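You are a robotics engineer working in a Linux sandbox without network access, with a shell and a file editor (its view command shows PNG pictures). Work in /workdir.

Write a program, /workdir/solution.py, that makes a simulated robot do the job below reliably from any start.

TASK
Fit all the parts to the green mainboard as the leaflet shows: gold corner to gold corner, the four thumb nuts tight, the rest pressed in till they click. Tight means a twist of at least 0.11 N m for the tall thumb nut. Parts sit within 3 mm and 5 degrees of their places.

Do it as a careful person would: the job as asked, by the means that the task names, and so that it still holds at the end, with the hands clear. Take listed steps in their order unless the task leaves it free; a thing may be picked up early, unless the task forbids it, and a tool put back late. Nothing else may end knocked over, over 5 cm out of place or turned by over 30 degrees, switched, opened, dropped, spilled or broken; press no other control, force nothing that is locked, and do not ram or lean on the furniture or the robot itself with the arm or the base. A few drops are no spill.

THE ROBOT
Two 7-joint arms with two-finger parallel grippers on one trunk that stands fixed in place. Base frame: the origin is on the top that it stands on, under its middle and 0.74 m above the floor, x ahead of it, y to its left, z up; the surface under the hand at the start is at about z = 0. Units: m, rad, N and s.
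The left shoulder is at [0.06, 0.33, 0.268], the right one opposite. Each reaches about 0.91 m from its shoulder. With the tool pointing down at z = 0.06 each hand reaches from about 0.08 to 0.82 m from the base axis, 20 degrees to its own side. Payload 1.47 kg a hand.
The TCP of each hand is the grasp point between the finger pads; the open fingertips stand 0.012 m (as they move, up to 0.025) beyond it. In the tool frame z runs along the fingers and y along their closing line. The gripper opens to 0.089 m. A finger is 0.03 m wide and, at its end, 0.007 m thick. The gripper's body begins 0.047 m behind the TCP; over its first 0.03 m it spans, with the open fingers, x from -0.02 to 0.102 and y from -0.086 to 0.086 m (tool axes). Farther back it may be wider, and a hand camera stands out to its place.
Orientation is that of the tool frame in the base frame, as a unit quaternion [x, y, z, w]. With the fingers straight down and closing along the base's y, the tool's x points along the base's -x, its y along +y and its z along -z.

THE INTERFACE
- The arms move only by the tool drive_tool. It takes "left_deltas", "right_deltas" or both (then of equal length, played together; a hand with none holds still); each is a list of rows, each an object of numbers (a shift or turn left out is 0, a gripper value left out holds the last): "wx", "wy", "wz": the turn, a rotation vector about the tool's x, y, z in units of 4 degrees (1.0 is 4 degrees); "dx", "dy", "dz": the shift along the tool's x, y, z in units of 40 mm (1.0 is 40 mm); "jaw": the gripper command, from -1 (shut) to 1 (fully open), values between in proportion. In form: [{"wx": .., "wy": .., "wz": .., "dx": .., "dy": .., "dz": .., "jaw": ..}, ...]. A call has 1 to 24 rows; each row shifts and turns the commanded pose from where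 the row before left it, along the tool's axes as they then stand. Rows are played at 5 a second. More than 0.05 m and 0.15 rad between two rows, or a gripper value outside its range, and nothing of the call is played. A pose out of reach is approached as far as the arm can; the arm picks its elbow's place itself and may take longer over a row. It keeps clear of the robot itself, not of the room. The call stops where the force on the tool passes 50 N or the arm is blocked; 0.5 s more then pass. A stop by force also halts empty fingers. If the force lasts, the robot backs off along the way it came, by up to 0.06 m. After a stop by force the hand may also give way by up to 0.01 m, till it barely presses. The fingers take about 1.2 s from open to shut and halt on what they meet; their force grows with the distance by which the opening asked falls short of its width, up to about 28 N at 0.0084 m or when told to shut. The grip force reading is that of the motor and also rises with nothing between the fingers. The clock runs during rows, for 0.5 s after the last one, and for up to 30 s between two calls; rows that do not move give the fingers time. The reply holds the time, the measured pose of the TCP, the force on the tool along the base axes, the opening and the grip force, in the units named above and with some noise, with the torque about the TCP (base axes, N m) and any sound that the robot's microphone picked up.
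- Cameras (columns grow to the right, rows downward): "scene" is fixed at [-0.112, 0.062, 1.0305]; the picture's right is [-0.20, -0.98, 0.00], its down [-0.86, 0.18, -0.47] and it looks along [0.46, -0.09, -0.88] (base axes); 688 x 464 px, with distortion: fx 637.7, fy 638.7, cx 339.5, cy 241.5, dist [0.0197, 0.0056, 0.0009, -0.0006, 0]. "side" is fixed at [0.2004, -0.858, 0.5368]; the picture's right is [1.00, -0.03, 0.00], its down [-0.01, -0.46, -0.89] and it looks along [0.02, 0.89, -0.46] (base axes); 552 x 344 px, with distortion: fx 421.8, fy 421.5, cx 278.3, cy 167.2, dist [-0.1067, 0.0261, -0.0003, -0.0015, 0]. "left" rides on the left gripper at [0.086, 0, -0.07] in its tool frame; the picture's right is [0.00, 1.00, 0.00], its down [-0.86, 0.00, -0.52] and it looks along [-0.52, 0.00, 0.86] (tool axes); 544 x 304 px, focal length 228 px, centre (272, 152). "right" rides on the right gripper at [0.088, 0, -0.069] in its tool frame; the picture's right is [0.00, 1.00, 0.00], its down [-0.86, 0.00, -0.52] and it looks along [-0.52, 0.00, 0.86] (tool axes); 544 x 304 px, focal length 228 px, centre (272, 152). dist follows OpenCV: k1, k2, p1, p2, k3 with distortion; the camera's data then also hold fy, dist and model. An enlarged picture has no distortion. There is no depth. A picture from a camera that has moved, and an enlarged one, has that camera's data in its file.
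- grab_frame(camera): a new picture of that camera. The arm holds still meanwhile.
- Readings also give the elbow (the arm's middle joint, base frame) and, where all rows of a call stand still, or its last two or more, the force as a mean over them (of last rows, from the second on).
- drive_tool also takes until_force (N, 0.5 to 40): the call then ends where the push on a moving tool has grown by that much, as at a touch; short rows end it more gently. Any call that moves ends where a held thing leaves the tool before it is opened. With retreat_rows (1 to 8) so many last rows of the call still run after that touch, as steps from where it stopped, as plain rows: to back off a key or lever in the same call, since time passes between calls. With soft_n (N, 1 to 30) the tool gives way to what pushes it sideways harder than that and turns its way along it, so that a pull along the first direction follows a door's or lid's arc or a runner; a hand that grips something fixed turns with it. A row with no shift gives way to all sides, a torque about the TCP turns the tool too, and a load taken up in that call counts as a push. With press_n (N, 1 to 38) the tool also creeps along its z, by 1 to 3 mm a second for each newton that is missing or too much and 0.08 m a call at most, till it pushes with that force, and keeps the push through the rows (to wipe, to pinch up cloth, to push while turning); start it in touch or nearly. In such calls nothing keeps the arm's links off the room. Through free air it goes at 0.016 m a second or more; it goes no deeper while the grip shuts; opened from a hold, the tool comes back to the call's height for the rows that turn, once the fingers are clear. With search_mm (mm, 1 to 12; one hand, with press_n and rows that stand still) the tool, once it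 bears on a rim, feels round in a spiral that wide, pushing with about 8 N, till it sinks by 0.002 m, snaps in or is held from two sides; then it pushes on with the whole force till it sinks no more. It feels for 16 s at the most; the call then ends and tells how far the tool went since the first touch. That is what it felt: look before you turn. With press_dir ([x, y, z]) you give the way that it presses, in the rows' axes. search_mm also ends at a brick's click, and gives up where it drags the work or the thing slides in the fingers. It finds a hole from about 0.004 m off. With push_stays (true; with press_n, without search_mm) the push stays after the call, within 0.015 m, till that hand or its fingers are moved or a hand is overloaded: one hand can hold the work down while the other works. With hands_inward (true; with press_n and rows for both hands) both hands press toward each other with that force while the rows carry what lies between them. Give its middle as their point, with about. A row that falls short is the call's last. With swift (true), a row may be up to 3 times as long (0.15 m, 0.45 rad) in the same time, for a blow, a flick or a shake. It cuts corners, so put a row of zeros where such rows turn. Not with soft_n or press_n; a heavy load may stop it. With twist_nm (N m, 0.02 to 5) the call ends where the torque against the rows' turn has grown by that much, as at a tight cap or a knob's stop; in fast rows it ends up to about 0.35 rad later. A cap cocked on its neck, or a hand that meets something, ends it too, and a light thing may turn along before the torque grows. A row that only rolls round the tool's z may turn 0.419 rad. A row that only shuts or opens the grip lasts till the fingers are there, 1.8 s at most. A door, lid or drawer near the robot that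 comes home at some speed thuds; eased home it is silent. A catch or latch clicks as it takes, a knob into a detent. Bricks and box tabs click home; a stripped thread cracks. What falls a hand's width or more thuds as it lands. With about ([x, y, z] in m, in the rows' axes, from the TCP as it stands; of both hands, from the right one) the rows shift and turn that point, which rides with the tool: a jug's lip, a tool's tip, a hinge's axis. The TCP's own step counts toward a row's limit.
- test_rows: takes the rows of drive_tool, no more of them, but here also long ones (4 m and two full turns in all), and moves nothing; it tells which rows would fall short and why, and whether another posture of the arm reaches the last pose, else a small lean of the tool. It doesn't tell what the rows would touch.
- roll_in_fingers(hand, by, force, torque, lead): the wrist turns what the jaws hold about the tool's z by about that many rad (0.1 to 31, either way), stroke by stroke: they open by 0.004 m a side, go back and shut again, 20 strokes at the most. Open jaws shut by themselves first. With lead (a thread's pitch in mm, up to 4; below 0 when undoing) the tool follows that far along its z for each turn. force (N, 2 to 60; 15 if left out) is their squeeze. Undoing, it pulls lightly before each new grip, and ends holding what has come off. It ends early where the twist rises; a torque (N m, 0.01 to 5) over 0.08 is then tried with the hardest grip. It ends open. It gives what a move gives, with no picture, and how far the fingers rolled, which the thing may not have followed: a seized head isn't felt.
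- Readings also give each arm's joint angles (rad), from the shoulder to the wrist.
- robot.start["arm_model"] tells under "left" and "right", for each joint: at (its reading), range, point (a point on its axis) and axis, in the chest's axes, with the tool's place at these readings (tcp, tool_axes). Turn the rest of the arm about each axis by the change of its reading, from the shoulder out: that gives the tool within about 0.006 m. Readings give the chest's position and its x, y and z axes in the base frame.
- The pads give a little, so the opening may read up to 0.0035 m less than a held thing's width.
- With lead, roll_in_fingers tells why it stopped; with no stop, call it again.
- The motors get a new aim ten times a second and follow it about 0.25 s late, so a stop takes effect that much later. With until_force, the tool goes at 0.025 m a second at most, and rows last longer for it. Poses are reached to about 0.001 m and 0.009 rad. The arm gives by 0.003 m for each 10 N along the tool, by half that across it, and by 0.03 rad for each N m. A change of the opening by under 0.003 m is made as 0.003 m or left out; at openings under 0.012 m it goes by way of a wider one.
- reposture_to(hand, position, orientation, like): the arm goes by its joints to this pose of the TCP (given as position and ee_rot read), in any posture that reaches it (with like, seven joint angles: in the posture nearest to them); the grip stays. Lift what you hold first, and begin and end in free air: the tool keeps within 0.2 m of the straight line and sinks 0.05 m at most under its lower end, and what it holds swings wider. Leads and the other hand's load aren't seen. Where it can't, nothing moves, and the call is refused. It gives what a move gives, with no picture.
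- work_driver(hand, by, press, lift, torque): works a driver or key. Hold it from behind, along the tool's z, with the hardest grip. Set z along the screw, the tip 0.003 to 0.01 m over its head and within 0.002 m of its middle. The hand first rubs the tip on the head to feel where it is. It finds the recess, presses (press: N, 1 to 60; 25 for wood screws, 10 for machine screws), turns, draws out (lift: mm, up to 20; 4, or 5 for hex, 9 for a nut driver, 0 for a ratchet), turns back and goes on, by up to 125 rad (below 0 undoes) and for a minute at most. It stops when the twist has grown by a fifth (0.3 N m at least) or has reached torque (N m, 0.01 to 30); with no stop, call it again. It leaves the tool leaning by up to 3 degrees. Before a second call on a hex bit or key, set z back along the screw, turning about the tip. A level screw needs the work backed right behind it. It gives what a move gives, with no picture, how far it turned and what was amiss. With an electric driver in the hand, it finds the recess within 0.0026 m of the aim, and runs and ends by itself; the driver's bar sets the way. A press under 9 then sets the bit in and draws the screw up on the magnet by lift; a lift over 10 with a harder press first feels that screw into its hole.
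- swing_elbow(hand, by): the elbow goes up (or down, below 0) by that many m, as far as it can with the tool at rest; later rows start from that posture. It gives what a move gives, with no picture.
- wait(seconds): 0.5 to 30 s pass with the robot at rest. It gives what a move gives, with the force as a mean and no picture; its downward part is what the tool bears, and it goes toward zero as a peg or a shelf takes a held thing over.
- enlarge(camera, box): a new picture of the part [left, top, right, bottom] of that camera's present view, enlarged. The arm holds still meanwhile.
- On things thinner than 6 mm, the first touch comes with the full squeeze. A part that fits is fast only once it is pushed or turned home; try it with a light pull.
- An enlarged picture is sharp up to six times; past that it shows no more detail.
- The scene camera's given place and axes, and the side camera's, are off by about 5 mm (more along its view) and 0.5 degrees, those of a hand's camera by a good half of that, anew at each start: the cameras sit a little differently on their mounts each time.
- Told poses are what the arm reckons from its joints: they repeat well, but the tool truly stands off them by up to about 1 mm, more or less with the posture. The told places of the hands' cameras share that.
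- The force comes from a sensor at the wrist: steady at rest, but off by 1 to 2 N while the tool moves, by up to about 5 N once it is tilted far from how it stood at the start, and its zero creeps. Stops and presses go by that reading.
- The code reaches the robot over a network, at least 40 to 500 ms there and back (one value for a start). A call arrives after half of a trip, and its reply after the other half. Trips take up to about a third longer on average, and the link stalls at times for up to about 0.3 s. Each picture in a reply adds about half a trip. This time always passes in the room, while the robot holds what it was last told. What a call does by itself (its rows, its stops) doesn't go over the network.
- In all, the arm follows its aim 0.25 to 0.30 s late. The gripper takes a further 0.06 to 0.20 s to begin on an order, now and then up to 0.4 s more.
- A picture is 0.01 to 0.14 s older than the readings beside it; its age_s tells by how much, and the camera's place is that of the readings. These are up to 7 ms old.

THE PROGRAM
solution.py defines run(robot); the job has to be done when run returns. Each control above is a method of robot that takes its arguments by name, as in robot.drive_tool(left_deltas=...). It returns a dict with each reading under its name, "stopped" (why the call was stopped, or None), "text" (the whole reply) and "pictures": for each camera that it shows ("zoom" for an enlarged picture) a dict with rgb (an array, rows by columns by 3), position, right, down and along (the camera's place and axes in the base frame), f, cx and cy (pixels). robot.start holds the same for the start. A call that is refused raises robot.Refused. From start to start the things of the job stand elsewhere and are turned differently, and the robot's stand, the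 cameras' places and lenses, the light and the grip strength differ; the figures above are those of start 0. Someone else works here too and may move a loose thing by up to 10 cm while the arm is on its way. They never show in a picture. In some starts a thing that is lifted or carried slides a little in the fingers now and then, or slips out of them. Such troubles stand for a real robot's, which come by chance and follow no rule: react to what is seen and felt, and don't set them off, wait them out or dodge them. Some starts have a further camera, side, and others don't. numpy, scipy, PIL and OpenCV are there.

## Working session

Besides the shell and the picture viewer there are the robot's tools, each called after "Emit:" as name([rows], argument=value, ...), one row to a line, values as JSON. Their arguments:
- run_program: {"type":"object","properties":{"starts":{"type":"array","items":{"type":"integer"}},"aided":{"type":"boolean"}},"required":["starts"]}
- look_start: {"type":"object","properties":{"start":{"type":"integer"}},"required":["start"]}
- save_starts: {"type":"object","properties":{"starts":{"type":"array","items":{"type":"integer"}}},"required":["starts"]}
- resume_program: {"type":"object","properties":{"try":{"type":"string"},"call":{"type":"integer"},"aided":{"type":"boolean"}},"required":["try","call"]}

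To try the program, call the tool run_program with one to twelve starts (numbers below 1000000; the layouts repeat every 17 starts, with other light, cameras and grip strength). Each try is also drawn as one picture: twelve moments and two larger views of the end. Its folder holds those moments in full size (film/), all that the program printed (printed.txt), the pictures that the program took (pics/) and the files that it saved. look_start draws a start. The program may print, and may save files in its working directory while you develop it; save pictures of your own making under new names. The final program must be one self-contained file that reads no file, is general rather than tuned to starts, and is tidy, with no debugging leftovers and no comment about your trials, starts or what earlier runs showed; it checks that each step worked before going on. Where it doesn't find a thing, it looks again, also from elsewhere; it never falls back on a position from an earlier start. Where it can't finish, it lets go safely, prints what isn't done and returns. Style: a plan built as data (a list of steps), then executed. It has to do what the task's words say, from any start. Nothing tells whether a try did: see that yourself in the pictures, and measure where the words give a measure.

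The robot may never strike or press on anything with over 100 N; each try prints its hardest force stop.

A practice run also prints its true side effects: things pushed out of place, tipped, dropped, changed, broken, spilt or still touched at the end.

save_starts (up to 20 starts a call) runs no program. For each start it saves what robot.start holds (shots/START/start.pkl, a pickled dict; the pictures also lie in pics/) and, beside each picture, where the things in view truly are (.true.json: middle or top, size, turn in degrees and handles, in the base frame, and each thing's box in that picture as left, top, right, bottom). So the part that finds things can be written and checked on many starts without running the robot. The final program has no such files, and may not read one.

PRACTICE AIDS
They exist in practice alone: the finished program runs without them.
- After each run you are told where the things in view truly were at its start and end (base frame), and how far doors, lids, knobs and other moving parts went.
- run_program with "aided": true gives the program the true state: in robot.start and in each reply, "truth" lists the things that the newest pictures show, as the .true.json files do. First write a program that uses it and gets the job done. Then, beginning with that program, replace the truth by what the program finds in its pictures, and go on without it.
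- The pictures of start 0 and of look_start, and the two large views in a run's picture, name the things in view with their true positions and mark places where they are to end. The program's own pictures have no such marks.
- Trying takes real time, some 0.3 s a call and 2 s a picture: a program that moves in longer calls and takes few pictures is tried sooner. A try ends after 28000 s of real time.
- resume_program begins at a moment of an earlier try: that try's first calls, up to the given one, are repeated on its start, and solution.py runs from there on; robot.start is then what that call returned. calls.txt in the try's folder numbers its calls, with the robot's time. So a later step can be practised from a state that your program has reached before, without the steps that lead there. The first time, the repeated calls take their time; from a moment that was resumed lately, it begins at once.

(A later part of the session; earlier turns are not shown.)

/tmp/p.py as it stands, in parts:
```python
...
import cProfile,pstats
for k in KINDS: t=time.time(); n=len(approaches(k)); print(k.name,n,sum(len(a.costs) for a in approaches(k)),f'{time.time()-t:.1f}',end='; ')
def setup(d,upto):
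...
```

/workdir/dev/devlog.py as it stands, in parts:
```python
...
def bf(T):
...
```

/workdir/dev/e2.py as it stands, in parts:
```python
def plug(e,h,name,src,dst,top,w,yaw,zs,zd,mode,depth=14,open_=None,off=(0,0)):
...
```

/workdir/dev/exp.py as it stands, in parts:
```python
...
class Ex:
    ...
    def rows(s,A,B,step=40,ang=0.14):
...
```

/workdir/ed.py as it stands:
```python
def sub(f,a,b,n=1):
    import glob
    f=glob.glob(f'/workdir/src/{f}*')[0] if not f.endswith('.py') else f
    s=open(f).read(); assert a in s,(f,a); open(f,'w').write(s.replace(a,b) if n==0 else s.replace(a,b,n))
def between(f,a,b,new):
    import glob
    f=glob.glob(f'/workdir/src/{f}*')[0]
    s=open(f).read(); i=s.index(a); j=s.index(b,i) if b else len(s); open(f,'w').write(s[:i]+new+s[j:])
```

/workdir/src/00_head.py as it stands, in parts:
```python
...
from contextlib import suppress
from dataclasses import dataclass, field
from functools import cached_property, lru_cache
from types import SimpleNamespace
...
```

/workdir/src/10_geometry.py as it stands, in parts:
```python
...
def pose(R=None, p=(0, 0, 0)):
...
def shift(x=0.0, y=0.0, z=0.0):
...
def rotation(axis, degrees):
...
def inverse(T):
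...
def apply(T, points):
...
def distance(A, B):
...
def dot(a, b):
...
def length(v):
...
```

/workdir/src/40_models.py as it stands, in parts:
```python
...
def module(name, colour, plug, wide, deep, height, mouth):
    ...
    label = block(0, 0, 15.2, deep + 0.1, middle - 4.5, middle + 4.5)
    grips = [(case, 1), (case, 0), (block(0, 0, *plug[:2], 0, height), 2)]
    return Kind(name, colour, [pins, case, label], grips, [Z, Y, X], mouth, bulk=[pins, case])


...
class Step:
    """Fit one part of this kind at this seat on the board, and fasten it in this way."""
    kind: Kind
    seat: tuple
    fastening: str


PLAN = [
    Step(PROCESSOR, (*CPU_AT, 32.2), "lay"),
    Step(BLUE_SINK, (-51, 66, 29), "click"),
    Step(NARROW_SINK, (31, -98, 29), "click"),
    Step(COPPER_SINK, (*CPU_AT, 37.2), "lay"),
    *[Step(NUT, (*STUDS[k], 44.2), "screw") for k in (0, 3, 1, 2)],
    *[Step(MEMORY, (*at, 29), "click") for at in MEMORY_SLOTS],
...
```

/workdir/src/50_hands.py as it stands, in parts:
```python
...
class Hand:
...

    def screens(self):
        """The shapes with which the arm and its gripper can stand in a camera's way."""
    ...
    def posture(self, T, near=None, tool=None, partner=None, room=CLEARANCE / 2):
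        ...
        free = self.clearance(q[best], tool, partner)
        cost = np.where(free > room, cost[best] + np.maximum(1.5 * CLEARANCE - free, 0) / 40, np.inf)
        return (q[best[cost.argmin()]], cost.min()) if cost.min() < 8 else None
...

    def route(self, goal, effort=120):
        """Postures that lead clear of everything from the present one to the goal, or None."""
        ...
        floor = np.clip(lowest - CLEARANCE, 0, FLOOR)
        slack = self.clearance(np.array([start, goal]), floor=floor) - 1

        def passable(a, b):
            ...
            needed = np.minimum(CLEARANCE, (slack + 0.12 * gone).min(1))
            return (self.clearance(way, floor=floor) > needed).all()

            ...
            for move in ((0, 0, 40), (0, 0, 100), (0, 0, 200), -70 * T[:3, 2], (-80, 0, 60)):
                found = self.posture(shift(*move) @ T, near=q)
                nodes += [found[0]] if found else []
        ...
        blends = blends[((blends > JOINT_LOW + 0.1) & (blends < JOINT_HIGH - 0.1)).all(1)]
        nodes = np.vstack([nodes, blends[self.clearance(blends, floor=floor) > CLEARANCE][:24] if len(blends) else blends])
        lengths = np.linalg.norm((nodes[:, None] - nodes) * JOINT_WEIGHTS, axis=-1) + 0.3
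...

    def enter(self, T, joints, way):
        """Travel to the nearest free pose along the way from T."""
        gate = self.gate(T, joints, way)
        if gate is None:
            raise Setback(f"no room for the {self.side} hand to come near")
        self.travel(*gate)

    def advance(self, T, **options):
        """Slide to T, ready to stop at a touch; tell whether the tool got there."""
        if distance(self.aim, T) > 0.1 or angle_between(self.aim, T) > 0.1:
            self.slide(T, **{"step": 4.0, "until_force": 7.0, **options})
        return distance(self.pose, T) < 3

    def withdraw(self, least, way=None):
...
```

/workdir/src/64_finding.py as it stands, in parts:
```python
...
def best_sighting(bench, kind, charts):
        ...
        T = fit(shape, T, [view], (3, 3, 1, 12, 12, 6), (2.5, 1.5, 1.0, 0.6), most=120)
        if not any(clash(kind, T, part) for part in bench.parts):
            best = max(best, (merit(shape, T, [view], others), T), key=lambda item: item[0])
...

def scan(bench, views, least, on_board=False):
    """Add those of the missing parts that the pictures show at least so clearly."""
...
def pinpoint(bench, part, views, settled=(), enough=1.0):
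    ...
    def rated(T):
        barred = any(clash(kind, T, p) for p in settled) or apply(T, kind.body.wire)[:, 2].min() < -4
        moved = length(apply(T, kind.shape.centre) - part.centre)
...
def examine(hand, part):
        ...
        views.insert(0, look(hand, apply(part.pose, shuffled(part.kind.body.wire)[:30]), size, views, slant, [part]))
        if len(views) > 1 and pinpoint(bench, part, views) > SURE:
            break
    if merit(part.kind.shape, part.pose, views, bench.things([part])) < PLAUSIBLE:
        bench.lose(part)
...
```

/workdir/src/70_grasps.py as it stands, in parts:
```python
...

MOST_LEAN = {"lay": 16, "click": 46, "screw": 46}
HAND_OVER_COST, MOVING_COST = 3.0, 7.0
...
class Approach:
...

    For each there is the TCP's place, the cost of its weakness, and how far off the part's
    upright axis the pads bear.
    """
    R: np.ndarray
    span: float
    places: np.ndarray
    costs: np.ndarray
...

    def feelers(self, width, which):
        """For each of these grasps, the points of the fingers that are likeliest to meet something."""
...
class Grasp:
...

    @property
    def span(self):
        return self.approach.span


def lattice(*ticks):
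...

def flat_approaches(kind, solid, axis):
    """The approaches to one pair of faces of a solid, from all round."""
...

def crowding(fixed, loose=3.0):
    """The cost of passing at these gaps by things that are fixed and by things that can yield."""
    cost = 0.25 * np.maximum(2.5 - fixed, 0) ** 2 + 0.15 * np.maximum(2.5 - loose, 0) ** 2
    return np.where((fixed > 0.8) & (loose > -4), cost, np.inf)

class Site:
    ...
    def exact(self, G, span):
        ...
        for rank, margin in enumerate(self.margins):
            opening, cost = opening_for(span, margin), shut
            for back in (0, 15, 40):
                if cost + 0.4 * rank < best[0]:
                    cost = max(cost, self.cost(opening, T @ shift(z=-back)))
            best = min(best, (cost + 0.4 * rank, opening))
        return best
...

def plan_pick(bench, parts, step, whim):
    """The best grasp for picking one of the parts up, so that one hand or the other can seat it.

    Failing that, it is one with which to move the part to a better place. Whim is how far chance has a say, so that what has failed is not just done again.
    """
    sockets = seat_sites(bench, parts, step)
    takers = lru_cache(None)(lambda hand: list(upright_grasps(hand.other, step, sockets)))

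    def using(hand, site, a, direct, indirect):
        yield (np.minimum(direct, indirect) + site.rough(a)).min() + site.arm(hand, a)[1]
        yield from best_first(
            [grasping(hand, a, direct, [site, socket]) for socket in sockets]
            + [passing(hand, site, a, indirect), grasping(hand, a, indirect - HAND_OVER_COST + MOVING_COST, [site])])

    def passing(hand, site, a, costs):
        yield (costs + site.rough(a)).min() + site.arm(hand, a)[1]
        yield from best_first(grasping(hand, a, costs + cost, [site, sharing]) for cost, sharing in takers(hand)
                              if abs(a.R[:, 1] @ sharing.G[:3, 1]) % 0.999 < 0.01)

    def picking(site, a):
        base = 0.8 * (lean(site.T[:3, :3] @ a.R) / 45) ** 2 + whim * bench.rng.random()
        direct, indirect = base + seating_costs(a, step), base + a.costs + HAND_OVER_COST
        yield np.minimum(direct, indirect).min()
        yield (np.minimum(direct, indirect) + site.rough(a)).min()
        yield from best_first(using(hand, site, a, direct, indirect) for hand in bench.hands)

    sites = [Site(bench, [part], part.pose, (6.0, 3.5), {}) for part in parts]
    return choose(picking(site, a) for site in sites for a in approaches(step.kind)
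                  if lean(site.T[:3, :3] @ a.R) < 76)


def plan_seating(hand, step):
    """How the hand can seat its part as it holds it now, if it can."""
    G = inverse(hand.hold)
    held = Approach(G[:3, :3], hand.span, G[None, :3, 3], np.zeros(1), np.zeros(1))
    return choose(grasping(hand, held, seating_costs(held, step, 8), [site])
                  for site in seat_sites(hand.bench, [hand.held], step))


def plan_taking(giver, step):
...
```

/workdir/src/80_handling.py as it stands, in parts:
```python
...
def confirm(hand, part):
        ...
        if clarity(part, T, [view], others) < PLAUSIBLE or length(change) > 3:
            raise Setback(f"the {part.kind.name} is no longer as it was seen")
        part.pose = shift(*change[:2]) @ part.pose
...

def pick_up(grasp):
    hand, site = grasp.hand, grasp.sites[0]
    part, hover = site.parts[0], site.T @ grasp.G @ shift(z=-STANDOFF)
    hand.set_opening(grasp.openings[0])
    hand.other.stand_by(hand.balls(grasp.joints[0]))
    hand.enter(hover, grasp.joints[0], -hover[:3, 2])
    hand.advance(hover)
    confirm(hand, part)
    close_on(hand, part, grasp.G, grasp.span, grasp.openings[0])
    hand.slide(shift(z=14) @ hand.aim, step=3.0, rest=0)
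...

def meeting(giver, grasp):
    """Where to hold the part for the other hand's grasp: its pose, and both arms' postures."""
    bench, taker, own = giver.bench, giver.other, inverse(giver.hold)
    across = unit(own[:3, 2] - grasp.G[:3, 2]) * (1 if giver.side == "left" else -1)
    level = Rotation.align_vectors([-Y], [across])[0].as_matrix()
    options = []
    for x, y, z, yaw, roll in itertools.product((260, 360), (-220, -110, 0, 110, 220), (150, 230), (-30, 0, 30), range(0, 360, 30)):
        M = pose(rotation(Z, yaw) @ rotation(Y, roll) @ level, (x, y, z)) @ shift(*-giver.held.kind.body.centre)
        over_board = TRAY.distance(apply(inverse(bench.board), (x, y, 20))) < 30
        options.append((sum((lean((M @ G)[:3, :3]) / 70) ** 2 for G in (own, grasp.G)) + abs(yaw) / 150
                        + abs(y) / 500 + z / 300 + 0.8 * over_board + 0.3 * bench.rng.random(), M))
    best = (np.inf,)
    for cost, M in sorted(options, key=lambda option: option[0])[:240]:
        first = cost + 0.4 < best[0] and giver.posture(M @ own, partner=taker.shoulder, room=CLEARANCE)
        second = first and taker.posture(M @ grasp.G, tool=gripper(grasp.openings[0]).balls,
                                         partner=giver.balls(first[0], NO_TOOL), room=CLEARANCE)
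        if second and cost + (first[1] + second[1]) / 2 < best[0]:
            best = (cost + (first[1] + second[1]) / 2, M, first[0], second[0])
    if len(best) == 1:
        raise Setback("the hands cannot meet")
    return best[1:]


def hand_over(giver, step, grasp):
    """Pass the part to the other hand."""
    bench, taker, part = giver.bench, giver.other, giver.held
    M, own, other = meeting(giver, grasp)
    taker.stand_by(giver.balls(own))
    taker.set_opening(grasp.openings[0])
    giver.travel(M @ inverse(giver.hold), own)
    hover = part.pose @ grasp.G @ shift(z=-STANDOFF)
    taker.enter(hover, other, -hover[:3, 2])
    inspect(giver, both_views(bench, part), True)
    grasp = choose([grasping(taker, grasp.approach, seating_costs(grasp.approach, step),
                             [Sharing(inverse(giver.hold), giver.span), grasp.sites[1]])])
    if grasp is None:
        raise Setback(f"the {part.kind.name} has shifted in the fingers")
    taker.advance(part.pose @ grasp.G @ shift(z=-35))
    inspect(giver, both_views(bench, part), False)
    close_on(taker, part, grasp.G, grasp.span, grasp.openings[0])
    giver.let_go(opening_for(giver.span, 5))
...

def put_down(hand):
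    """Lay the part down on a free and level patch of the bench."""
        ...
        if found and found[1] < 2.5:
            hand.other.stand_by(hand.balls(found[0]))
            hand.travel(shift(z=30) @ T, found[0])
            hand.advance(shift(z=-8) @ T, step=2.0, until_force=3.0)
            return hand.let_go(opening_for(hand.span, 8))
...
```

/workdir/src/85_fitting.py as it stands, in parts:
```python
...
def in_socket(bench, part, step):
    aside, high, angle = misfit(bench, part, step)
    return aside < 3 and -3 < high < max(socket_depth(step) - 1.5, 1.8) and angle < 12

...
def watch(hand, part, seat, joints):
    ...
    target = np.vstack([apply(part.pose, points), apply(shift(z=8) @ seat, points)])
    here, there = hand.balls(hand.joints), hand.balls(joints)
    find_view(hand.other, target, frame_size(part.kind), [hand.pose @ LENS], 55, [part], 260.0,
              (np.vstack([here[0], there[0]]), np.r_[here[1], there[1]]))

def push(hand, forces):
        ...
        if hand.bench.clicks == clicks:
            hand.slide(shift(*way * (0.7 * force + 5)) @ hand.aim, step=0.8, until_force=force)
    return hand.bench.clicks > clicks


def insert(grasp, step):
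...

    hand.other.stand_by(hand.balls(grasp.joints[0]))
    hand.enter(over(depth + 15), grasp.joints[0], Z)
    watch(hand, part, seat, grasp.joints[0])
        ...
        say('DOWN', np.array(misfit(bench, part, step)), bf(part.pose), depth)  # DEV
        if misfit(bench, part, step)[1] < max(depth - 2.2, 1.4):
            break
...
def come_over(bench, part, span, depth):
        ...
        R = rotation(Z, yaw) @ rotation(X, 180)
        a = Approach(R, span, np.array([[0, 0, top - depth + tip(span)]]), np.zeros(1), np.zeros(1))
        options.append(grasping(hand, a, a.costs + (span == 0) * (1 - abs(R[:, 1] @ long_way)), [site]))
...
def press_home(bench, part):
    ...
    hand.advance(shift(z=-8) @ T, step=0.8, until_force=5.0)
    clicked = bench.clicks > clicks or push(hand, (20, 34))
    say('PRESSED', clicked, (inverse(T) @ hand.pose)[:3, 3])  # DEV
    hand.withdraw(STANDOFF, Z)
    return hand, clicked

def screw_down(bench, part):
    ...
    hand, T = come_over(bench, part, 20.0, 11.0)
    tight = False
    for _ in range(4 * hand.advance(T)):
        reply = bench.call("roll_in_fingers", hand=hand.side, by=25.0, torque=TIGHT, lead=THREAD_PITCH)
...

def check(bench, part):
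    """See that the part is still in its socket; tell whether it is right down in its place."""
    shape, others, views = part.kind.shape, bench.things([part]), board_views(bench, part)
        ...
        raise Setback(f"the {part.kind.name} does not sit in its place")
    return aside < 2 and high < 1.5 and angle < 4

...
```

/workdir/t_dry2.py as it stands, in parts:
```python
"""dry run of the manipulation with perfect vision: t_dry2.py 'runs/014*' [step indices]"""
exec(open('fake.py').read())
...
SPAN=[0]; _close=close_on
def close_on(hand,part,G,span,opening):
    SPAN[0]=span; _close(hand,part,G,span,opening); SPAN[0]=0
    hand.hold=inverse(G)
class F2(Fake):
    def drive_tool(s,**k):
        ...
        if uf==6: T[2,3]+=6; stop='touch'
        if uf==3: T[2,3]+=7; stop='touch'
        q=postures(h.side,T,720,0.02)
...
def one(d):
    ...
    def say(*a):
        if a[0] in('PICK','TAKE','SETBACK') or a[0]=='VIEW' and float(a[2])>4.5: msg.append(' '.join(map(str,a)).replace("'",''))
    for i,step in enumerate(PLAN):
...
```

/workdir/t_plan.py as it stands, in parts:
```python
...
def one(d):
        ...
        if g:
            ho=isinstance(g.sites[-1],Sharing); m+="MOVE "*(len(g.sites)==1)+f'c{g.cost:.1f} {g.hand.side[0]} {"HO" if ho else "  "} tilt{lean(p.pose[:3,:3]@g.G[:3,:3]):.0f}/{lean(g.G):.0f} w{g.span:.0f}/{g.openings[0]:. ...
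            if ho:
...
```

```bash
cd /workdir; cat > /tmp/e.py <<'E'
from ed import *
# ---- hands
sub('50','def route(self, goal, effort=120):','def route(self, goal, effort=120, partner=None):')
sub('50','''        slack = self.clearance(np.array([start, goal]), floor=floor) - 1
''','''        room = partial(self.clearance, partner=partner, floor=floor)
        slack = room(np.array([start, goal])) - 1
''')
sub('50','return (self.clearance(way, floor=floor) > needed).all()','return (room(way) > needed).all()')
sub('50','blends[self.clearance(blends, floor=floor) > CLEARANCE]','blends[room(blends) > CLEARANCE]')
sub('50','found = self.posture(shift(*move) @ T, near=q)','found = self.posture(shift(*move) @ T, q, partner=partner)')
sub('00','cached_property, lru_cache','cached_property, lru_cache, partial')
sub('50','np.maximum(1.5 * CLEARANCE - free, 0) / 40','np.maximum(1.5 * CLEARANCE - free, 0) / 20')
between('50','    def enter(self','    def advance(','''    def enter(self, T, joints, way):
        """Travel to the nearest free pose along the way from T; an idle other arm makes room."""
        other = self.other
        for place in range(len(WAITING_PLACES)):
            gate = self.gate(T, joints, way, partner=None if other.held else other.shoulder)
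            if gate and not other.held:
                other.stand_by(self.balls_at(joints, gate[1]), place)
            route = gate and self.route(gate[1])
            if route:
                return self.travel(*gate, route)
        raise Setback(f"no room for the {self.side} hand to come near")

''')
sub('50','''    def screens(self):''','''    def balls_at(self, *postures):
        """The spheres for all of these postures together."""
        return tuple(np.concatenate(column) for column in zip(*map(self.balls, postures)))

    def screens(self):''')
sub('85','''    here, there = hand.balls(hand.joints), hand.balls(joints)
    find_view(hand.other, target, frame_size(part.kind), [hand.pose @ LENS], 55, [part], 260.0,
              (np.vstack([here[0], there[0]]), np.r_[here[1], there[1]]))''','''    find_view(hand.other, target, frame_size(part.kind), [hand.pose @ LENS], 55, [part], 260.0,
              hand.balls_at(hand.joints, joints))''')
sub('80','''    hand.other.stand_by(hand.balls(grasp.joints[0]))
    hand.enter(hover''','''    hand.enter(hover''')
sub('85','''    hand.other.stand_by(hand.balls(grasp.joints[0]))
''','',0)
sub('80','''            hand.other.stand_by(hand.balls(found[0]))
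            hand.travel(shift(z=30) @ T, found[0])
''','''            hand.enter(shift(z=30) @ T, found[0], Z)
            hand.advance(shift(z=12) @ T)
''')
# ---- meeting
between('80','def meeting(','def put_down(','''def meeting(giver, grasp):
    """Where to hold the part for the other hand's grasp: its pose M, and both arms' postures."""
    bench, taker, own = giver.bench, giver.other, inverse(giver.hold)
    across = unit(own[:3, 2] - grasp.G[:3, 2]) * (1 if giver.side == "left" else -1)
    level = Rotation.align_vectors([-Y], [across])[0].as_matrix()
    tool = gripper(grasp.openings[0]).balls

    def meeting_at(x, y, z, yaw, roll):
        R = rotation(Z, yaw) @ rotation(Y, roll) @ level
        M = pose(R, (x, y, z)) @ shift(*-giver.held.kind.body.centre)
        over_board = TRAY.distance(apply(inverse(bench.board), (x, y, 20))) < 30
        cost = (sum((lean(M @ G) / 70) ** 2 for G in (own, grasp.G)) + abs(yaw) / 150 + abs(y) / 500
                + z / 300 + 0.8 * over_board + 0.3 * bench.rng.random())
        yield cost
        first = giver.posture(M @ own, partner=taker.shoulder, room=CLEARANCE)
        yield cost + first[1] / 2 if first else np.inf
        T, partner = M @ grasp.G, giver.balls(first[0])
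        second = taker.posture(T, None, tool, giver.balls(first[0], NO_TOOL), CLEARANCE)
        gate = second and taker.gate(T @ shift(z=-STANDOFF), second[0], -T[:3, 2], tool, partner)
        cost += (first[1] + second[1]) / 2 if gate else np.inf
        for effort, extra in ((0, 0.0), (30, 0.5)):
            yield cost + extra
            if giver.route(first[0], effort, taker.shoulder) and taker.route(gate[1], effort, partner):
                yield SimpleNamespace(cost=cost + extra, M=M, giver=first[0], taker=second[0])

    best = choose(itertools.starmap(meeting_at, itertools.product(
        (260, 360), (-220, -110, 0, 110, 220), (150, 230), (-30, 0, 30), range(0, 360, 30))), 7.0)
    if best is None:
        raise Setback("the hands cannot meet")
    say('MEET', f'{best.cost:.1f}', bf(best.M))  # DEV
    return best


def hand_over(giver, step, grasp):
    """Pass the part to the other hand."""
    bench, taker, part = giver.bench, giver.other, giver.held
    taker.stand_by()
    taker.set_opening(grasp.openings[0])
    place = meeting(giver, grasp)
    giver.enter(place.M @ inverse(giver.hold), place.giver, Z)
    hover = part.pose @ grasp.G @ shift(z=-STANDOFF)
    taker.enter(hover, place.taker, -hover[:3, 2])
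    inspect(giver, both_views(bench, part), True)
    grasp = choose([grasping(taker, grasp.approach, seating_costs(grasp.approach, step),
                             [Sharing(inverse(giver.hold), giver.span), grasp.sites[1]])])
    if grasp is None:
        raise Setback(f"the {part.kind.name} has shifted in the fingers")
    taker.advance(part.pose @ grasp.G @ shift(z=-35))
    inspect(giver, both_views(bench, part), False)
    close_on(taker, part, grasp)
    giver.let_go(opening_for(giver.span, 5))
    giver.stand_by()


''')
between('80','def close_on(','def pick_up(','''def close_on(hand, part, grasp):
    """Slide the open fingers round the part and take it."""
    T = part.pose @ grasp.G
    if hand.advance(T):
        hand.set_opening(0)
        if grasp.approach.least - 3.5 < hand.width < grasp.span + 2.5:
            x, _, z = (inverse(hand.pose) @ T)[:3, 3]
            hand.held, hand.hold = part, shift(x, 0, z) @ inverse(grasp.G)
            hand.span = hand.width if grasp.approach.askew else grasp.span
            return
    hand.let_go(grasp.openings[0])
    raise Setback(f"the fingers did not get round the {part.kind.name}")


''')
sub('80','close_on(hand, part, grasp.G, grasp.span, grasp.openings[0])','close_on(hand, part, grasp)')
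sub('80','''            raise Setback(f"the {part.kind.name} is no longer as it was seen")''','''            hand.bench.lose(part)
            raise Setback(f"the {part.kind.name} is no longer as it was seen")''')
sub('80','''    pick_up(grasp)
''','''    pick_up(grasp)
    if len(grasp.sites) == 1:
        put_down(grasp.hand)
        raise Setback(f"the {part.kind.name} had to be moved to a place with more room")
''')
# ---- grasps
sub('70','''    For each there is the TCP's place, the cost of its weakness, and how far off the part's
    upright axis the pads bear.
    """
    R: np.ndarray
    span: float
''','''    The part takes up the span between the jaws; if they come askew it may turn and give way
    down to the least width. For each grasp there is the TCP's place, the cost of its weakness,
    and how far off the part's upright axis the pads bear.
    """
    R: np.ndarray
    span: float
    least: float
''')
sub('70','''    def feelers(self''','''    @property
    def askew(self):
        return self.span > self.least + 0.01

    def feelers(self''')
between('70','def flat_approaches(','def crowding(','''def flat_approaches(kind, solid, axis, skew):
    """The approaches to one pair of faces of a solid, from all round, turned by the skew."""
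    grip = Shape([solid])
    plane, half = np.delete(np.eye(3), axis, 0), np.delete(grip.half[0], axis)
    edge, across = (half < 1) | [grip.round[0], False], np.eye(3)[axis] * grip.half[0]
    face = lattice(*([0.0] if is_edge else np.linspace(-h, h, 21) for h, is_edge in zip(half, edge)))
    inside = np.where(edge, 99, half - np.abs(face)).min(1)
    steps = np.clip(half / 5, 1.0, 6.0)
    tips = lattice(*(s * np.arange(-((h + 17) // s), (h + 17) // s + 1) for h, s in zip(half, steps)))
    y = skew[:, axis]
    span, face = 2 * np.abs(y) @ grip.half[0], grip.mid[0] + face @ plane
    tips, t = grip.mid[0] + tips @ plane @ skew.T, tip(span)
    pads = lattice(np.linspace(-1, 1, 6) * (PAD_HALF + 1.5), [-span / 2 - 1, span / 2 + 1],
                   t + 1.5 - np.r_[0:30:2.5, 30:70:7])
    for angle in np.radians(np.arange(0, 360, 15)):
        z = skew @ (np.cos(angle) * plane[0] + np.sin(angle) * plane[1])
        R = np.stack([np.cross(y, z), y, z], 1)
        depth, aside = ((tips @ e)[:, None] - face @ e for e in (z, R[:, 0]))
        within = np.minimum(np.minimum(depth, 41 - depth) - abs(across @ z),
                            PAD_HALF - np.abs(aside) - abs(across @ R[:, 0]))
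        bite = 2 * np.minimum(within, inside).max(1)
        keep = np.flatnonzero((bite > 2.9) & (depth.max(1) < t + 40))
        keep = keep[kind.body.nearness((tips[keep] - t * z)[:, None] + pads @ R.T, 1.0).min(1) > 0.9]
        share = (within[keep] > 0) / (within[keep] > 0).sum(1, keepdims=True)
        middle = share @ face
        spread = np.sqrt(np.abs(share @ dot(face, face) - dot(middle, middle))) + 1
        costs = ((5 / bite[keep]) ** 2 + np.abs(dot(share, aside[keep])) / 40 + dot(share, depth[keep]) / 20
                 + kind.mass * length(middle - kind.body.centre) / spread)
        if len(keep):
            yield Approach(R, span, grip.extent[axis], tips[keep] - t * z, costs, length(middle[:, :2]))


@lru_cache(None)
def approaches(kind, askew=0):
    """All the ways to hold a part of this kind, with the jaws square or so many degrees askew."""
    found = []
    for rank, (solid, axis) in enumerate(kind.grips):
        spins = [rotation(Z, a) for a in range(0, 180 if solid[7] else 1, 15)]
        axes = [e for e in np.delete(np.eye(3), axis, 0) if not (solid[7] and e[2])]
        skews = [rotation(e, a) for e in axes for a in (-askew, askew)] if askew else [np.eye(3)]
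        flat = [a for skew in skews for a in flat_approaches(kind, solid, axis, skew)]
        for a, S, flip in itertools.product(flat, spins, (0, 180)):
            found.append(replace(a, R=S @ a.R @ rotation(Z, flip), places=a.places @ S.T,
                                 costs=a.costs + 0.15 * rank))
    return found


''')
sub('00','from dataclasses import dataclass, field','from dataclasses import dataclass, replace')
sub('70','0.15 * np.maximum(2.5 - loose, 0) ** 2','0.2 * np.maximum(3 - loose, 0) ** 2')
sub('70','Approach(G[:3, :3], hand.span, G[None','Approach(G[:3, :3], hand.span, hand.span, G[None')
sub('85','Approach(R, span, np.array','Approach(R, span, span, np.array')
between('70','def plan_pick(','def plan_seating(','''def plan_pick(bench, parts, step, whim):
    """The best grasp for picking one of the parts up, so that one hand or the other can seat it.

    Failing that, it is a grasp with which to move the part to a better place.
    Whim is how far chance has a say, so that what has failed is not just done again.
    """
    sites = [Site(bench, [part], part.pose, (6.0, 3.5), {}) for part in parts]
    sockets = seat_sites(bench, parts, step)
    takers = lru_cache(None)(lambda hand: list(upright_grasps(hand.other, step, sockets)))

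    def passing(hand, site, a, costs):
        yield costs.min()
        yield from best_first(grasping(hand, a, costs + cost, [site, sharing]) for cost, sharing in takers(hand)
                              if abs(a.R[:, 1] @ sharing.G[:3, 1]) % 0.999 < 0.01)

    def picking(site, a):
        base = 0.8 * (lean(site.T[:3, :3] @ a.R) / 45) ** 2 + whim * bench.rng.random()
        direct, indirect, moving = (base + costs for costs in (
            seating_costs(a, step), a.costs + HAND_OVER_COST, a.costs + MOVING_COST))
        cheapest = moving if a.askew else np.minimum(direct, indirect)
        yield cheapest.min()
        yield (cheapest + site.rough(a)).min()
        options = [grasping(hand, a, moving, [site]) for hand in bench.hands]
        for hand in bench.hands * (not a.askew):
            options += [grasping(hand, a, direct, [site, socket]) for socket in sockets]
            options += [passing(hand, site, a, indirect)]
        yield from best_first(options)

    def coming(askew):
        extra = askew / 20
        yield (MOVING_COST + extra) * (askew > 0)
        yield from best_first(picking(site, replace(a, costs=a.costs + extra))
                              for site in sites for a in approaches(step.kind, askew)
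                              if lean(site.T[:3, :3] @ a.R) < 76)

    return choose(map(coming, (0, 18, 36)))


''')
sub('40','grips = [(case, 1), (case, 0), (block(0, 0, *plug[:2], 0, height), 2)]','grips = [(case, 1), (case, 0), (block(0, 0, *plug[:2], 0, height), 2), (pins, 0)]')
# ---- fitting
sub('40','Step(PROCESSOR, (*CPU_AT, 32.2), "lay")','Step(PROCESSOR, (*CPU_AT, 31.2), "press")')
sub('40','(*CPU_AT, 37.2), "lay")','(*CPU_AT, 36.3), "lay")')
sub('40','(*STUDS[k], 44.2)','(*STUDS[k], 43.6)')
sub('40','''    """Fit one part of this kind at this seat on the board, and fasten it in this way."""''','''    """Fit one part of this kind at this seat on the board, and fasten it in this way.

    It is only laid in, pushed till it clicks, laid in and then pressed, or screwed down.
    """''')
sub('70','{"lay": 16, "click": 46','{"lay": 16, "press": 16, "click": 46')
sub('85','''            hand.slide(shift(*way * (0.7 * force + 5)) @ hand.aim, step=0.8, until_force=force)
''','''            hand.slide(shift(*way * (0.7 * force + 5)) @ hand.aim, step=0.8, until_force=force)
            if distance(hand.aim, hand.pose) > 2:
                hand.slide(hand.pose, step=4.0)
''')
sub('85','''    clicked = bench.clicks > clicks or push(hand, (20, 34))
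    say('PRESSED', clicked, (inverse(T) @ hand.pose)[:3, 3])  # DEV
    hand.withdraw(STANDOFF, Z)
    return hand, clicked''','''    clicked = bench.clicks > clicks or push(hand, (15, 24, 34))
    say('PRESSED', clicked, (inverse(T) @ hand.pose)[:3, 3])  # DEV
    hand.withdraw(STANDOFF, Z)
    return hand, clicked''')
between('85','''    tight = False
''','def check(','''    stops = []
    for _ in range(6 * hand.advance(T)):
        reply = bench.call("roll_in_fingers", hand=hand.side, by=25.0, torque=TIGHT, lead=THREAD_PITCH)
        hand.settle(reply, hand.pose)
        stops.append("torque asked" in (reply["stopped"] or ""))
        if stops[-2:] == [True, True] or reply["stopped"] and not stops[-1]:
            break
    hand.withdraw(STANDOFF, Z)
    return hand, stops[-2:] == [True, True]


''')
between('85','''    return aside < 2 and high < 1.5''','','''    return high if aside < 2.2 and angle < 4 else np.inf


def fasten(bench, part):
    """Make sure that the part is in its place, and fast.

    A part that does not click under the full push, and is right down, has clicked before.
    """
    fastening = part.step.fastening
    for attempt in range(4):
        high = check(bench, part)
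        if high < 1.4 and (part.fast or fastening == "lay") or high < 0.8 and attempt and fastening != "screw":
            part.fast = True
            return
        if attempt < 3:
            hand, part.fast = (screw_down if fastening == "screw" else press_home)(bench, part)
            watch(hand, part, part.pose, hand.joints)
    raise Setback(f"the {part.kind.name} does not go home")
''')
sub('85','''"""See that the part is still in its socket; tell whether it is right down in its place."""''','''"""See that the part is still in its socket; tell how far it stands above its place."""''')
sub('85','-3 < high < max(socket_depth(step) - 1.5, 1.8)','-3 < high < max(socket_depth(step) - 1.5, 3.0)')
sub('85','< max(depth - 2.2, 1.4):','< max(depth - 2.2, 2.8):')
# ---- finding
sub('64','''def scan(bench''','''def impossible(bench, kind, T, parts):
    """Whether a part of this kind at T would be in the bench, in a holder or in one of the parts."""
    middle = apply(inverse(bench.board) @ T, kind.body.centre)
    return (apply(T, kind.body.wire)[:, 2].min() < -5 or HOLDERS.distance(middle) < 1
            or any(clash(kind, T, part) for part in parts))


def scan(bench''')
sub('64','if not any(clash(kind, T, part) for part in bench.parts):','if not impossible(bench, kind, T, bench.parts):')
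sub('64','barred = any(clash(kind, T, p) for p in settled) or apply(T, kind.body.wire)[:, 2].min() < -4','barred = impossible(bench, kind, T, settled)')
sub('64','''        if len(views) > 1 and pinpoint(bench, part, views) > SURE:
            break
    if merit(part.kind.shape, part.pose, views, bench.things([part])) < PLAUSIBLE:''','''        score = len(views) > 1 and pinpoint(bench, part, views)
        if score > SURE:
            break
    if score < PLAUSIBLE:''')
sub('t_dry2.py','''def close_on(hand,part,G,span,opening):
    SPAN[0]=span; _close(hand,part,G,span,opening); SPAN[0]=0
    hand.hold=inverse(G)''','''def close_on(hand,part,g):
    SPAN[0]=g.span; _close(hand,part,g); SPAN[0]=0
    hand.hold=inverse(g.G)''')
sub('t_plan.py','''m+="MOVE "*(len(g.sites)==1)+''','''m+="MOVE "*(len(g.sites)==1)+"SKEW "*int(g.approach.askew)+''')
E
PYTHONPATH=. python /tmp/e.py; grep -n "field" src/*; time timeout 550 python t_plan.py 'runs/01[34]*' secu beep proc
```

```text
 0 proces 0.8s c3.0 r    tilt15/15 w38/50 tip[ 0. -8.  4.]
 0 securi 7.5s MOVE c7.9 r    tilt2/90 w19/31 tip[ 0. -2. 19.]
 0 beeper 2.2s c5.2 r HO tilt14/105 w16/28 tip[-6.  0. -2.] -> c0.8 0 w16 tip[ 0. -2. 14.] 0.1s
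 3 proces 0.7s c3.5 r    tilt13/15 w38/45 tip[ 0. -8.  4.]
 3 securi 2.9s c4.9 l HO tilt1/90 w19/31 tip[ 0. -2. -0.] -> c0.7 0 w10 tip[-2.  0. 21.] 0.0s
 3 beeper 6.2s NONE [232.2  83.7  15.1] r[ 59.9 -62.3 -75.2][ 354. -161.   17.]
 6 proces 0.3s c3.4 r    tilt17/15 w38/45 tip[0. 8. 4.]
 6 securi 0.5s c5.3 r HO tilt22/90 w19/31 tip[ 0. -1. -0.] -> c0.7 0 w10 tip[-2.  0. 21.] 0.0s
 6 beeper 6.4s MOVE c7.7 l    tilt14/75 w16/28 tip[-3.  0. 13.]
 8 proces 0.4s c3.1 r    tilt16/15 w38/50 tip[8. 0. 4.]
 8 securi 4.5s MOVE SKEW c10.0 r    tilt32/35 w25/37 tip[ 1.  7. 17.]
 8 beeper 0.5s c0.8 r    tilt0/0 w16/28 tip[-0. -0. 10.]
10 proces 0.6s c3.0 r    tilt15/15 w38/50 tip[ 0. -8.  4.]
10 securi 2.2s c7.0 l HO tilt31/150 w19/31 tip[ 0. 12. 19.] -> c1.0 0 w19 tip[ 0. -8. 21.] 0.1s
10 beeper 0.4s c0.7 r    tilt1/0 w16/28 tip[ 0.  0. 10.]
11 proces 0.4s c3.3 l    tilt14/15 w38/45 tip[ 0. -8.  4.]
11 securi 1.0s c5.6 l HO tilt2/90 w19/31 tip[ 0. -2.  7.] -> c1.5 0 w10 tip[ 2.  0. 26.] 0.1s
11 beeper 2.5s c6.5 l    tilt63/30 w16/28 tip[ 9. -2. 10.]
12 proces 0.2s c3.6 r    tilt13/15 w38/50 tip[ 0. -8.  4.]
12 securi 0.5s c5.7 l HO tilt2/90 w19/31 tip[ 0. -2.  7.] -> c1.5 0 w10 tip[ 2.  0. 26.] 0.1s
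12 beeper 3.1s c5.8 l HO tilt9/90 w16/28 tip[-3.  0. -2.] -> c1.5 15 w16 tip[ 0. 11. 18.] 0.4s
13 proces 0.3s c3.3 l    tilt13/15 w38/45 tip[ 0. -8.  4.]
13 securi 5.4s MOVE c8.5 r    tilt2/90 w19/26 tip[ 0. -2. 29.]
13 beeper 5.7s c5.7 l HO tilt22/105 w16/28 tip[-6.  0. -2.] -> c0.9 0 w16 tip[ 0. -2. 14.] 0.2s
16 proces 0.5s c3.2 r    tilt16/15 w38/50 tip[-8.  0.  4.]
16 securi 1.9s NONE [319.4 106.5  15.3] r[ 66.5 -73.7 -74. ][ 429. -294.   15.]
16 beeper 7.0s MOVE c7.7 r    tilt6/90 w16/28 tip[-5.  1. 18.]
real	0m33.776s
user	1m3.617s
sys	0m2.036s
```

```bash
cd /workdir; cat > /tmp/p2.py <<'E'
exec(open('/tmp/p.py').read().split('pr=')[0].replace('for k in KINDS','for k in []'))
for d in ('runs/014_start50',):
    b=setup(d,12); p=b.loose(SECURITY)[0]; print(d,bf(p.pose),[(q.kind.name,bf(q.pose)) for q in b.loose() if 0<length(q.centre-p.centre)<80])
    site=Site(b,[p],p.pose,(6,3.5),{}); rows=[]
    for sk in (0,18,36):
      for a in approaches(SECURITY,sk):
        l=lean(p.pose[:3,:3]@a.R)
        if l<76:
            c=a.costs+site.rough(a)
            for i in np.argsort(c)[:60:6]:
              if np.isfinite(c[i]):
                G=pose(a.R,a.places[i]); T=p.pose@G; w=opening_for(a.span,2)
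                gaps={n:round(float(gap(gripper(w),T,[th],9)),1) for n,th in zip(['trunk','leaf','board','tray','mat','hold','neigh'],b.fixtures)}
                lo=round(float(gap(gripper(w),T,site.loose,9)),1)
                rows.append((min(min(gaps.values()),lo+3),sk,round(c[i],1),round(l),a.least,round(a.span),(inverse(b.board)@T)[:3,1:3].T.round(2).tolist(),{k:v for k,v in gaps.items() if v<2},lo))
    for r in sorted(rows,key=lambda r:-r[0])[:14]: print('  ',r)
E
python /tmp/p2.py | sed 's/np.float64//g'
```

```text
runs/014_start50 [319.4 106.5  15.3] r[ 66.5 -73.7 -74. ] [('licence key', '[260.2  85.6  11. ] r[  1.7  -0.4 174.2]'), ('beeper', '[254.  114.2  18.4] r[-108.7  -18.3 -106.3]')]
   (0.4, 18, (1.9), 0, (18.7), 25, [[0.41, 0.91, 0.0], [0.0, 0.0, -1.0]], {'hold': 0.4}, 1.1)
   (0.0, 36, (3.8), 30, (18.7), 29, [[-0.67, -0.74, -0.0], [0.37, -0.33, -0.87]], {'mat': 1.4, 'hold': 0.0}, -2.7)
   (-0.2, 36, (3.4), 15, (18.7), 29, [[-0.67, -0.74, -0.0], [0.19, -0.17, -0.97]], {'mat': 1.3, 'hold': -0.2, 'neigh': -0.2}, -1.3)
   (-0.2, 36, (3.4), 15, (18.7), 29, [[0.67, 0.74, 0.0], [0.19, -0.17, -0.97]], {'mat': 1.3, 'hold': -0.2}, -1.3)
   (-1.0, 18, (2.6), 15, (18.7), 25, [[0.41, 0.91, 0.0], [0.24, -0.1, -0.97]], {'hold': -1.0}, -1.8)
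   (-1.1, 18, (3.1), 30, (18.7), 25, [[-0.41, -0.91, -0.0], [0.46, -0.2, -0.87]], {'hold': -1.1}, -3.9)
   (-1.1, 18, (3.1), 30, (18.7), 25, [[0.41, 0.91, 0.0], [0.46, -0.2, -0.87]], {'hold': -1.1}, -3.9)
   (-1.2000000000000002, 18, (2.1), 30, (18.7), 25, [[-0.41, -0.91, -0.0], [0.46, -0.2, -0.87]], {'hold': -0.8}, -4.2)
   (-1.2000000000000002, 18, (2.1), 30, (18.7), 25, [[0.41, 0.91, 0.0], [0.46, -0.2, -0.87]], {'hold': -0.8}, -4.2)
   (-1.3, 36, (3.8), 30, (18.7), 29, [[0.67, 0.74, 0.0], [0.37, -0.33, -0.87]], {'leaf': -1.3, 'mat': 1.4, 'hold': 0.0}, -2.7)
   (-1.7000000000000002, 36, (11.1), 0, (18.7), 29, [[0.67, 0.74, 0.0], [0.0, 0.0, -1.0]], {'neigh': -1.0}, -4.7)
   (-1.8, 18, (2.2), 75, (18.7), 25, [[-0.41, -0.91, -0.0], [0.88, -0.39, -0.26]], {'leaf': -1.8, 'hold': -0.0}, 0.1)
   (-2.3, 0, (2.3), 30, (18.7), 19, [[-0.11, -0.99, -0.0], [0.5, -0.05, -0.87]], {'mat': 1.2, 'hold': -2.1}, -5.3)
   (-2.3, 0, (2.3), 30, (18.7), 19, [[0.11, 0.99, 0.0], [0.5, -0.05, -0.87]], {'mat': 1.2, 'hold': -2.1}, -5.3)
```

```bash
cd /workdir; cat > /tmp/e.py <<'E'
from ed import *
sub('40',', 2), (pins, 0)]',', 2)]')
sub('70','part.pose, (6.0, 3.5), {})','part.pose, (6.0, 3.5, 2.0), {})')
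sub('70','max(cost, self.cost(opening, T @ shift(z=-back)))','max(cost, self.cost(opening, T @ shift(z=-back)))')
sub('70','''            opening, cost = opening_for(span, margin), shut
            for back in (0, 15, 40):
                if cost + 0.4 * rank < best[0]:
                    cost = max(cost, self.cost(opening, T @ shift(z=-back)))
            best = min(best, (cost + 0.4 * rank, opening))''','''            opening, cost, tightness = opening_for(span, margin), shut, 0.4 * rank ** 2
            for back in (0, 15, 40):
                if cost + tightness < best[0]:
                    cost = max(cost, self.cost(opening, T @ shift(z=-back)))
            best = min(best, (cost + tightness, opening))''')
sub('70','(fixed > 0.8) & (loose > -4), cost, np.inf)','(fixed > 0.2) & (loose > -4), cost + 3 * np.maximum(1 - fixed, 0), np.inf)')
sub('70','(0, 18, 36)))','(0, 12, 24, 36)), limit)')
sub('70','def plan_pick(bench, parts, step, whim):','def plan_pick(bench, parts, step, whim, limit=22.0):')
E
PYTHONPATH=. python /tmp/e.py; cat > /tmp/p4.py <<'E'
exec(open('/tmp/p.py').read().split('pr=')[0].replace('for k in KINDS','for k in []'))
for gone in ((),(KEY,),(KEY,BEEPER)):
    b=setup('runs/014_start50',12); p=b.loose(SECURITY)[0]; b.parts=[q for q in b.parts if q.kind not in gone]; t=time.time()
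    g=plan_pick(b,[p],PLAN[12],0); print(time.time()-t, g and (g.cost,g.span,g.openings,(inverse(b.board)@p.pose@g.G)[:3,1:].T.round(2).tolist(),gap(gripper(g.openings[0]),p.pose@g.G,g.sites[0].fixed)))
E
python /tmp/p4.py
```

```text
9.925584316253662 (np.float64(15.344977130795385), np.float64(23.28124071334839), [27.28124071334839], [[0.31, 0.95, 0.0], [0.0, 0.0, -1.0], [279.98, 115.14, 40.24]], np.float64(0.8968815667566901))
2.169625997543335 (np.float64(13.31976526028286), np.float64(26.844979491735845), [33.84497949173584], [[-0.5, -0.86, -0.0], [0.61, -0.35, -0.71], [287.41, 116.02, 40.86]], np.float64(1.5093744954029944))
2.1711080074310303 (np.float64(12.788559971820384), np.float64(23.28124071334839), [27.28124071334839], [[0.31, 0.95, 0.0], [0.0, 0.0, -1.0], [279.98, 115.14, 41.24]], np.float64(0.8968815667567469))
```

```bash
cd /workdir; sed -i "s/if a\[0\] in('PICK','TAKE','SETBACK')/if a[0] in('PICK','TAKE','SETBACK','MEET')/; s/if uf==3:/if uf==5: T[2,3]+=8; stop='touch'\n        if uf==3:/" t_dry2.py; time ALL=1 timeout 550 python t_dry2.py 'runs/014*4[257]' 0 2 4 9 12 14 16 17 | cut -c1-330
```

```text
 8 0 proces ok cpu1 sim61 PICK right c3.1 [Site, Site] tilt 16/15 38.0 [50.0, 47.0] [7.6 0.  4.5]
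 8 2 narrow ok cpu2 sim63 PICK right c5.0 [Site, Sharing] tilt 15/105 58.0 [70.0, 68.0] [0.  0.  6.6] | TAKE c0.6 tilt 0 12.0 [0.  0.  8.8] | MEET 2.8 [-201.2   39.8  223.3] r[ 41.  -41.  -83.1]
 8 4 thumb  ok cpu4 sim262 PICK left c4.0 [Site, Site] tilt 62/30 20.0 [32.0, 29.0] [ 8.  -0.  22.4]
 8 9 memory ok cpu1 sim41 PICK right c1.3 [Site, Site] tilt 1/0 6.8 [18.8, 15.8] [ 0.  0. 27.]
 8 12 securi ok cpu9 sim81 PICK right c10.1 [Site] tilt 24/50 26.844979491735845 [33.84497949173584] [ 0.98  3.   16.81] | SETBACK the security module had to be moved to a place with more room 0 | PICK left c2.7 [Site, Site] tilt 27/30 18.7 [30.7, 27.7] [ 0.  -2.  21.4]
 8 14 beeper ok cpu1 sim45 PICK right c0.7 [Site, Site] tilt 0/0 16.0 [28.0, 25.0] [-0. -0. 10.] | VIEW left 5.1 1
 8 16 graphi ok cpu0 sim42 PICK left c1.1 [Site, Site] tilt 0/0 15.0 [27.0, 24.0] [ 1.5  0.  46.6]
 8 17 networ ok cpu7 sim104 PICK left c8.2 [Site] tilt 18/90 51.4 [63.4] [ 3.4 -1.  25.7] | SETBACK the network card had to be moved to a place with more room 0 | PICK right c7.7 [Site, Sharing] tilt 18/90 43.9 [55.9, 53.9] [-43.6    1.    29.45] | TAKE c1.1 tilt 0 10.0 [ 8.   0.  39.1] | MEET 3.1 [237.1  58.6 124.4] r[ 39.8 -24
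8 sim 699 calls 312
11 0 proces ok cpu2 sim62 PICK left c3.3 [Site, Site] tilt 14/15 38.0 [45.0, 47.0] [ 0.  -7.6  4.5] | VIEW right 5.0 3
11 2 narrow ok cpu2 sim78 PICK left c4.5 [Site, Sharing] tilt 1/90 58.0 [70.0, 68.0] [ 0.  -3.6  4.4] | TAKE c0.6 tilt 0 12.0 [0.  0.  8.8] | MEET 2.6 [212.7  38.9 142.2] r[35.2 35.1 84.7]
11 4 thumb  ok cpu1 sim255 PICK right c3.4 [Site, Site] tilt 52/30 20.0 [32.0, 29.0] [ 6. -0. 28.]
11 9 memory ok cpu1 sim43 VIEW right 4.8 1 | PICK right c1.6 [Site, Site] tilt 1/0 6.8 [18.8, 15.8] [ 0.  0. 27.]
11 12 securi ok cpu3 sim75 PICK left c5.6 [Site, Sharing] tilt 2/90 18.7 [30.7, 28.7] [ 0. -2.  7.] | TAKE c1.5 tilt 0 9.6 [ 1.87  0.   26.2 ] | MEET 2.6 [209.5  38.9 139. ] r[35.2 35.1 84.7]
11 14 beeper ok cpu3 sim62 PICK left c6.5 [Site, Site] tilt 63/30 16.0 [28.0, 25.0] [ 9.27 -2.48 10.  ]
11 16 graphi ok cpu3 sim77 PICK left c5.3 [Site, Sharing] tilt 11/90 62.0 [74.0, 72.0] [36. -5. 31.] | TAKE c1.1 tilt 0 15.0 [ 1.5  0.  44.4] | MEET 3.1 [201.5  19.5 121.6] r[36.6 36.4 96.1]
11 17 networ ok cpu10 sim81 SETBACK no free way for the right arm 0 | SETBACK no free way for the right arm 0 | SETBACK no free way for the right arm 0 | PICK left c8.4 [Site, Sharing] tilt 30/90 43.9 [47.9, 53.9] [-27.6   -1.    29.45] | TAKE c0.9 tilt 0 10.0 [ 4.8  0.  35.8] | MEET 2.8 [192.1  34.3 134.9] r[20.2 43.4 21.2]
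11 sim 733 calls 316
13 0 proces ok cpu1 sim61 PICK left c3.3 [Site, Site] tilt 13/15 38.0 [45.0, 47.0] [ 0.  -7.6  4.5] | VIEW right 5.4 2
13 2 narrow ok cpu0 sim39 PICK right c0.6 [Site, Site] tilt 2/0 12.0 [24.0, 21.0] [0.  0.  8.8]
13 4 thumb  ok cpu6 sim277 PICK left c4.5 [Site, Sharing] tilt 2/90 11.0 [23.0, 21.0] [-4.67  4.67  8.4 ] | TAKE c0.7 tilt 0 20.0 [ 0.52 -1.93 28.  ] | MEET 2.6 [203.8  40.3 215.2] r[ -52.4   21.8 -126.6]
13 9 memory ok cpu1 sim42 PICK right c1.4 [Site, Site] tilt 0/0 6.8 [18.8, 15.8] [ 0.  0. 27.]
13 12 securi ok cpu6 sim96 PICK right c8.5 [Site] tilt 2/90 18.7 [25.7] [ 0.  -2.  28.6] | SETBACK the security module had to be moved to a place with more room 0 | PICK right c5.3 [Site, Sharing] tilt 2/90 18.7 [30.7, 28.7] [ 0.  -5.   2.2] | TAKE c0.8 tilt 0 9.6 [-1.87  0.   21.4 ] | MEET 2.1 [229.6  40.2 219. ] r[ 35.1 -35.2 
13 14 beeper ok cpu6 sim71 PICK left c5.6 [Site, Sharing] tilt 22/105 16.0 [28.0, 26.0] [-6.4  0.  -2. ] | TAKE c0.9 tilt 0 16.0 [ 0.  -1.6 14.5] | MEET 3.1 [210.   41.1 223.4] r[ -78.    10.5 -158.3]
13 16 graphi ok cpu1 sim73 PICK left c6.8 [Site, Sharing] tilt 16/90 62.0 [74.0, 72.0] [42. -2. 31.] | TAKE c1.1 tilt 0 15.0 [ 1.5  0.  44.4] | MEET 2.6 [196.6  22.5 122.8] r[35.2 35.1 84.8]
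13 17 networ ok cpu1 sim47 PICK left c0.9 [Site, Site] tilt 0/0 10.0 [22.0, 19.0] [ 4.8  0.  35.8]
13 sim 705 calls 320
real	0m47.531s
user	1m12.861s
sys	0m0.947s
```

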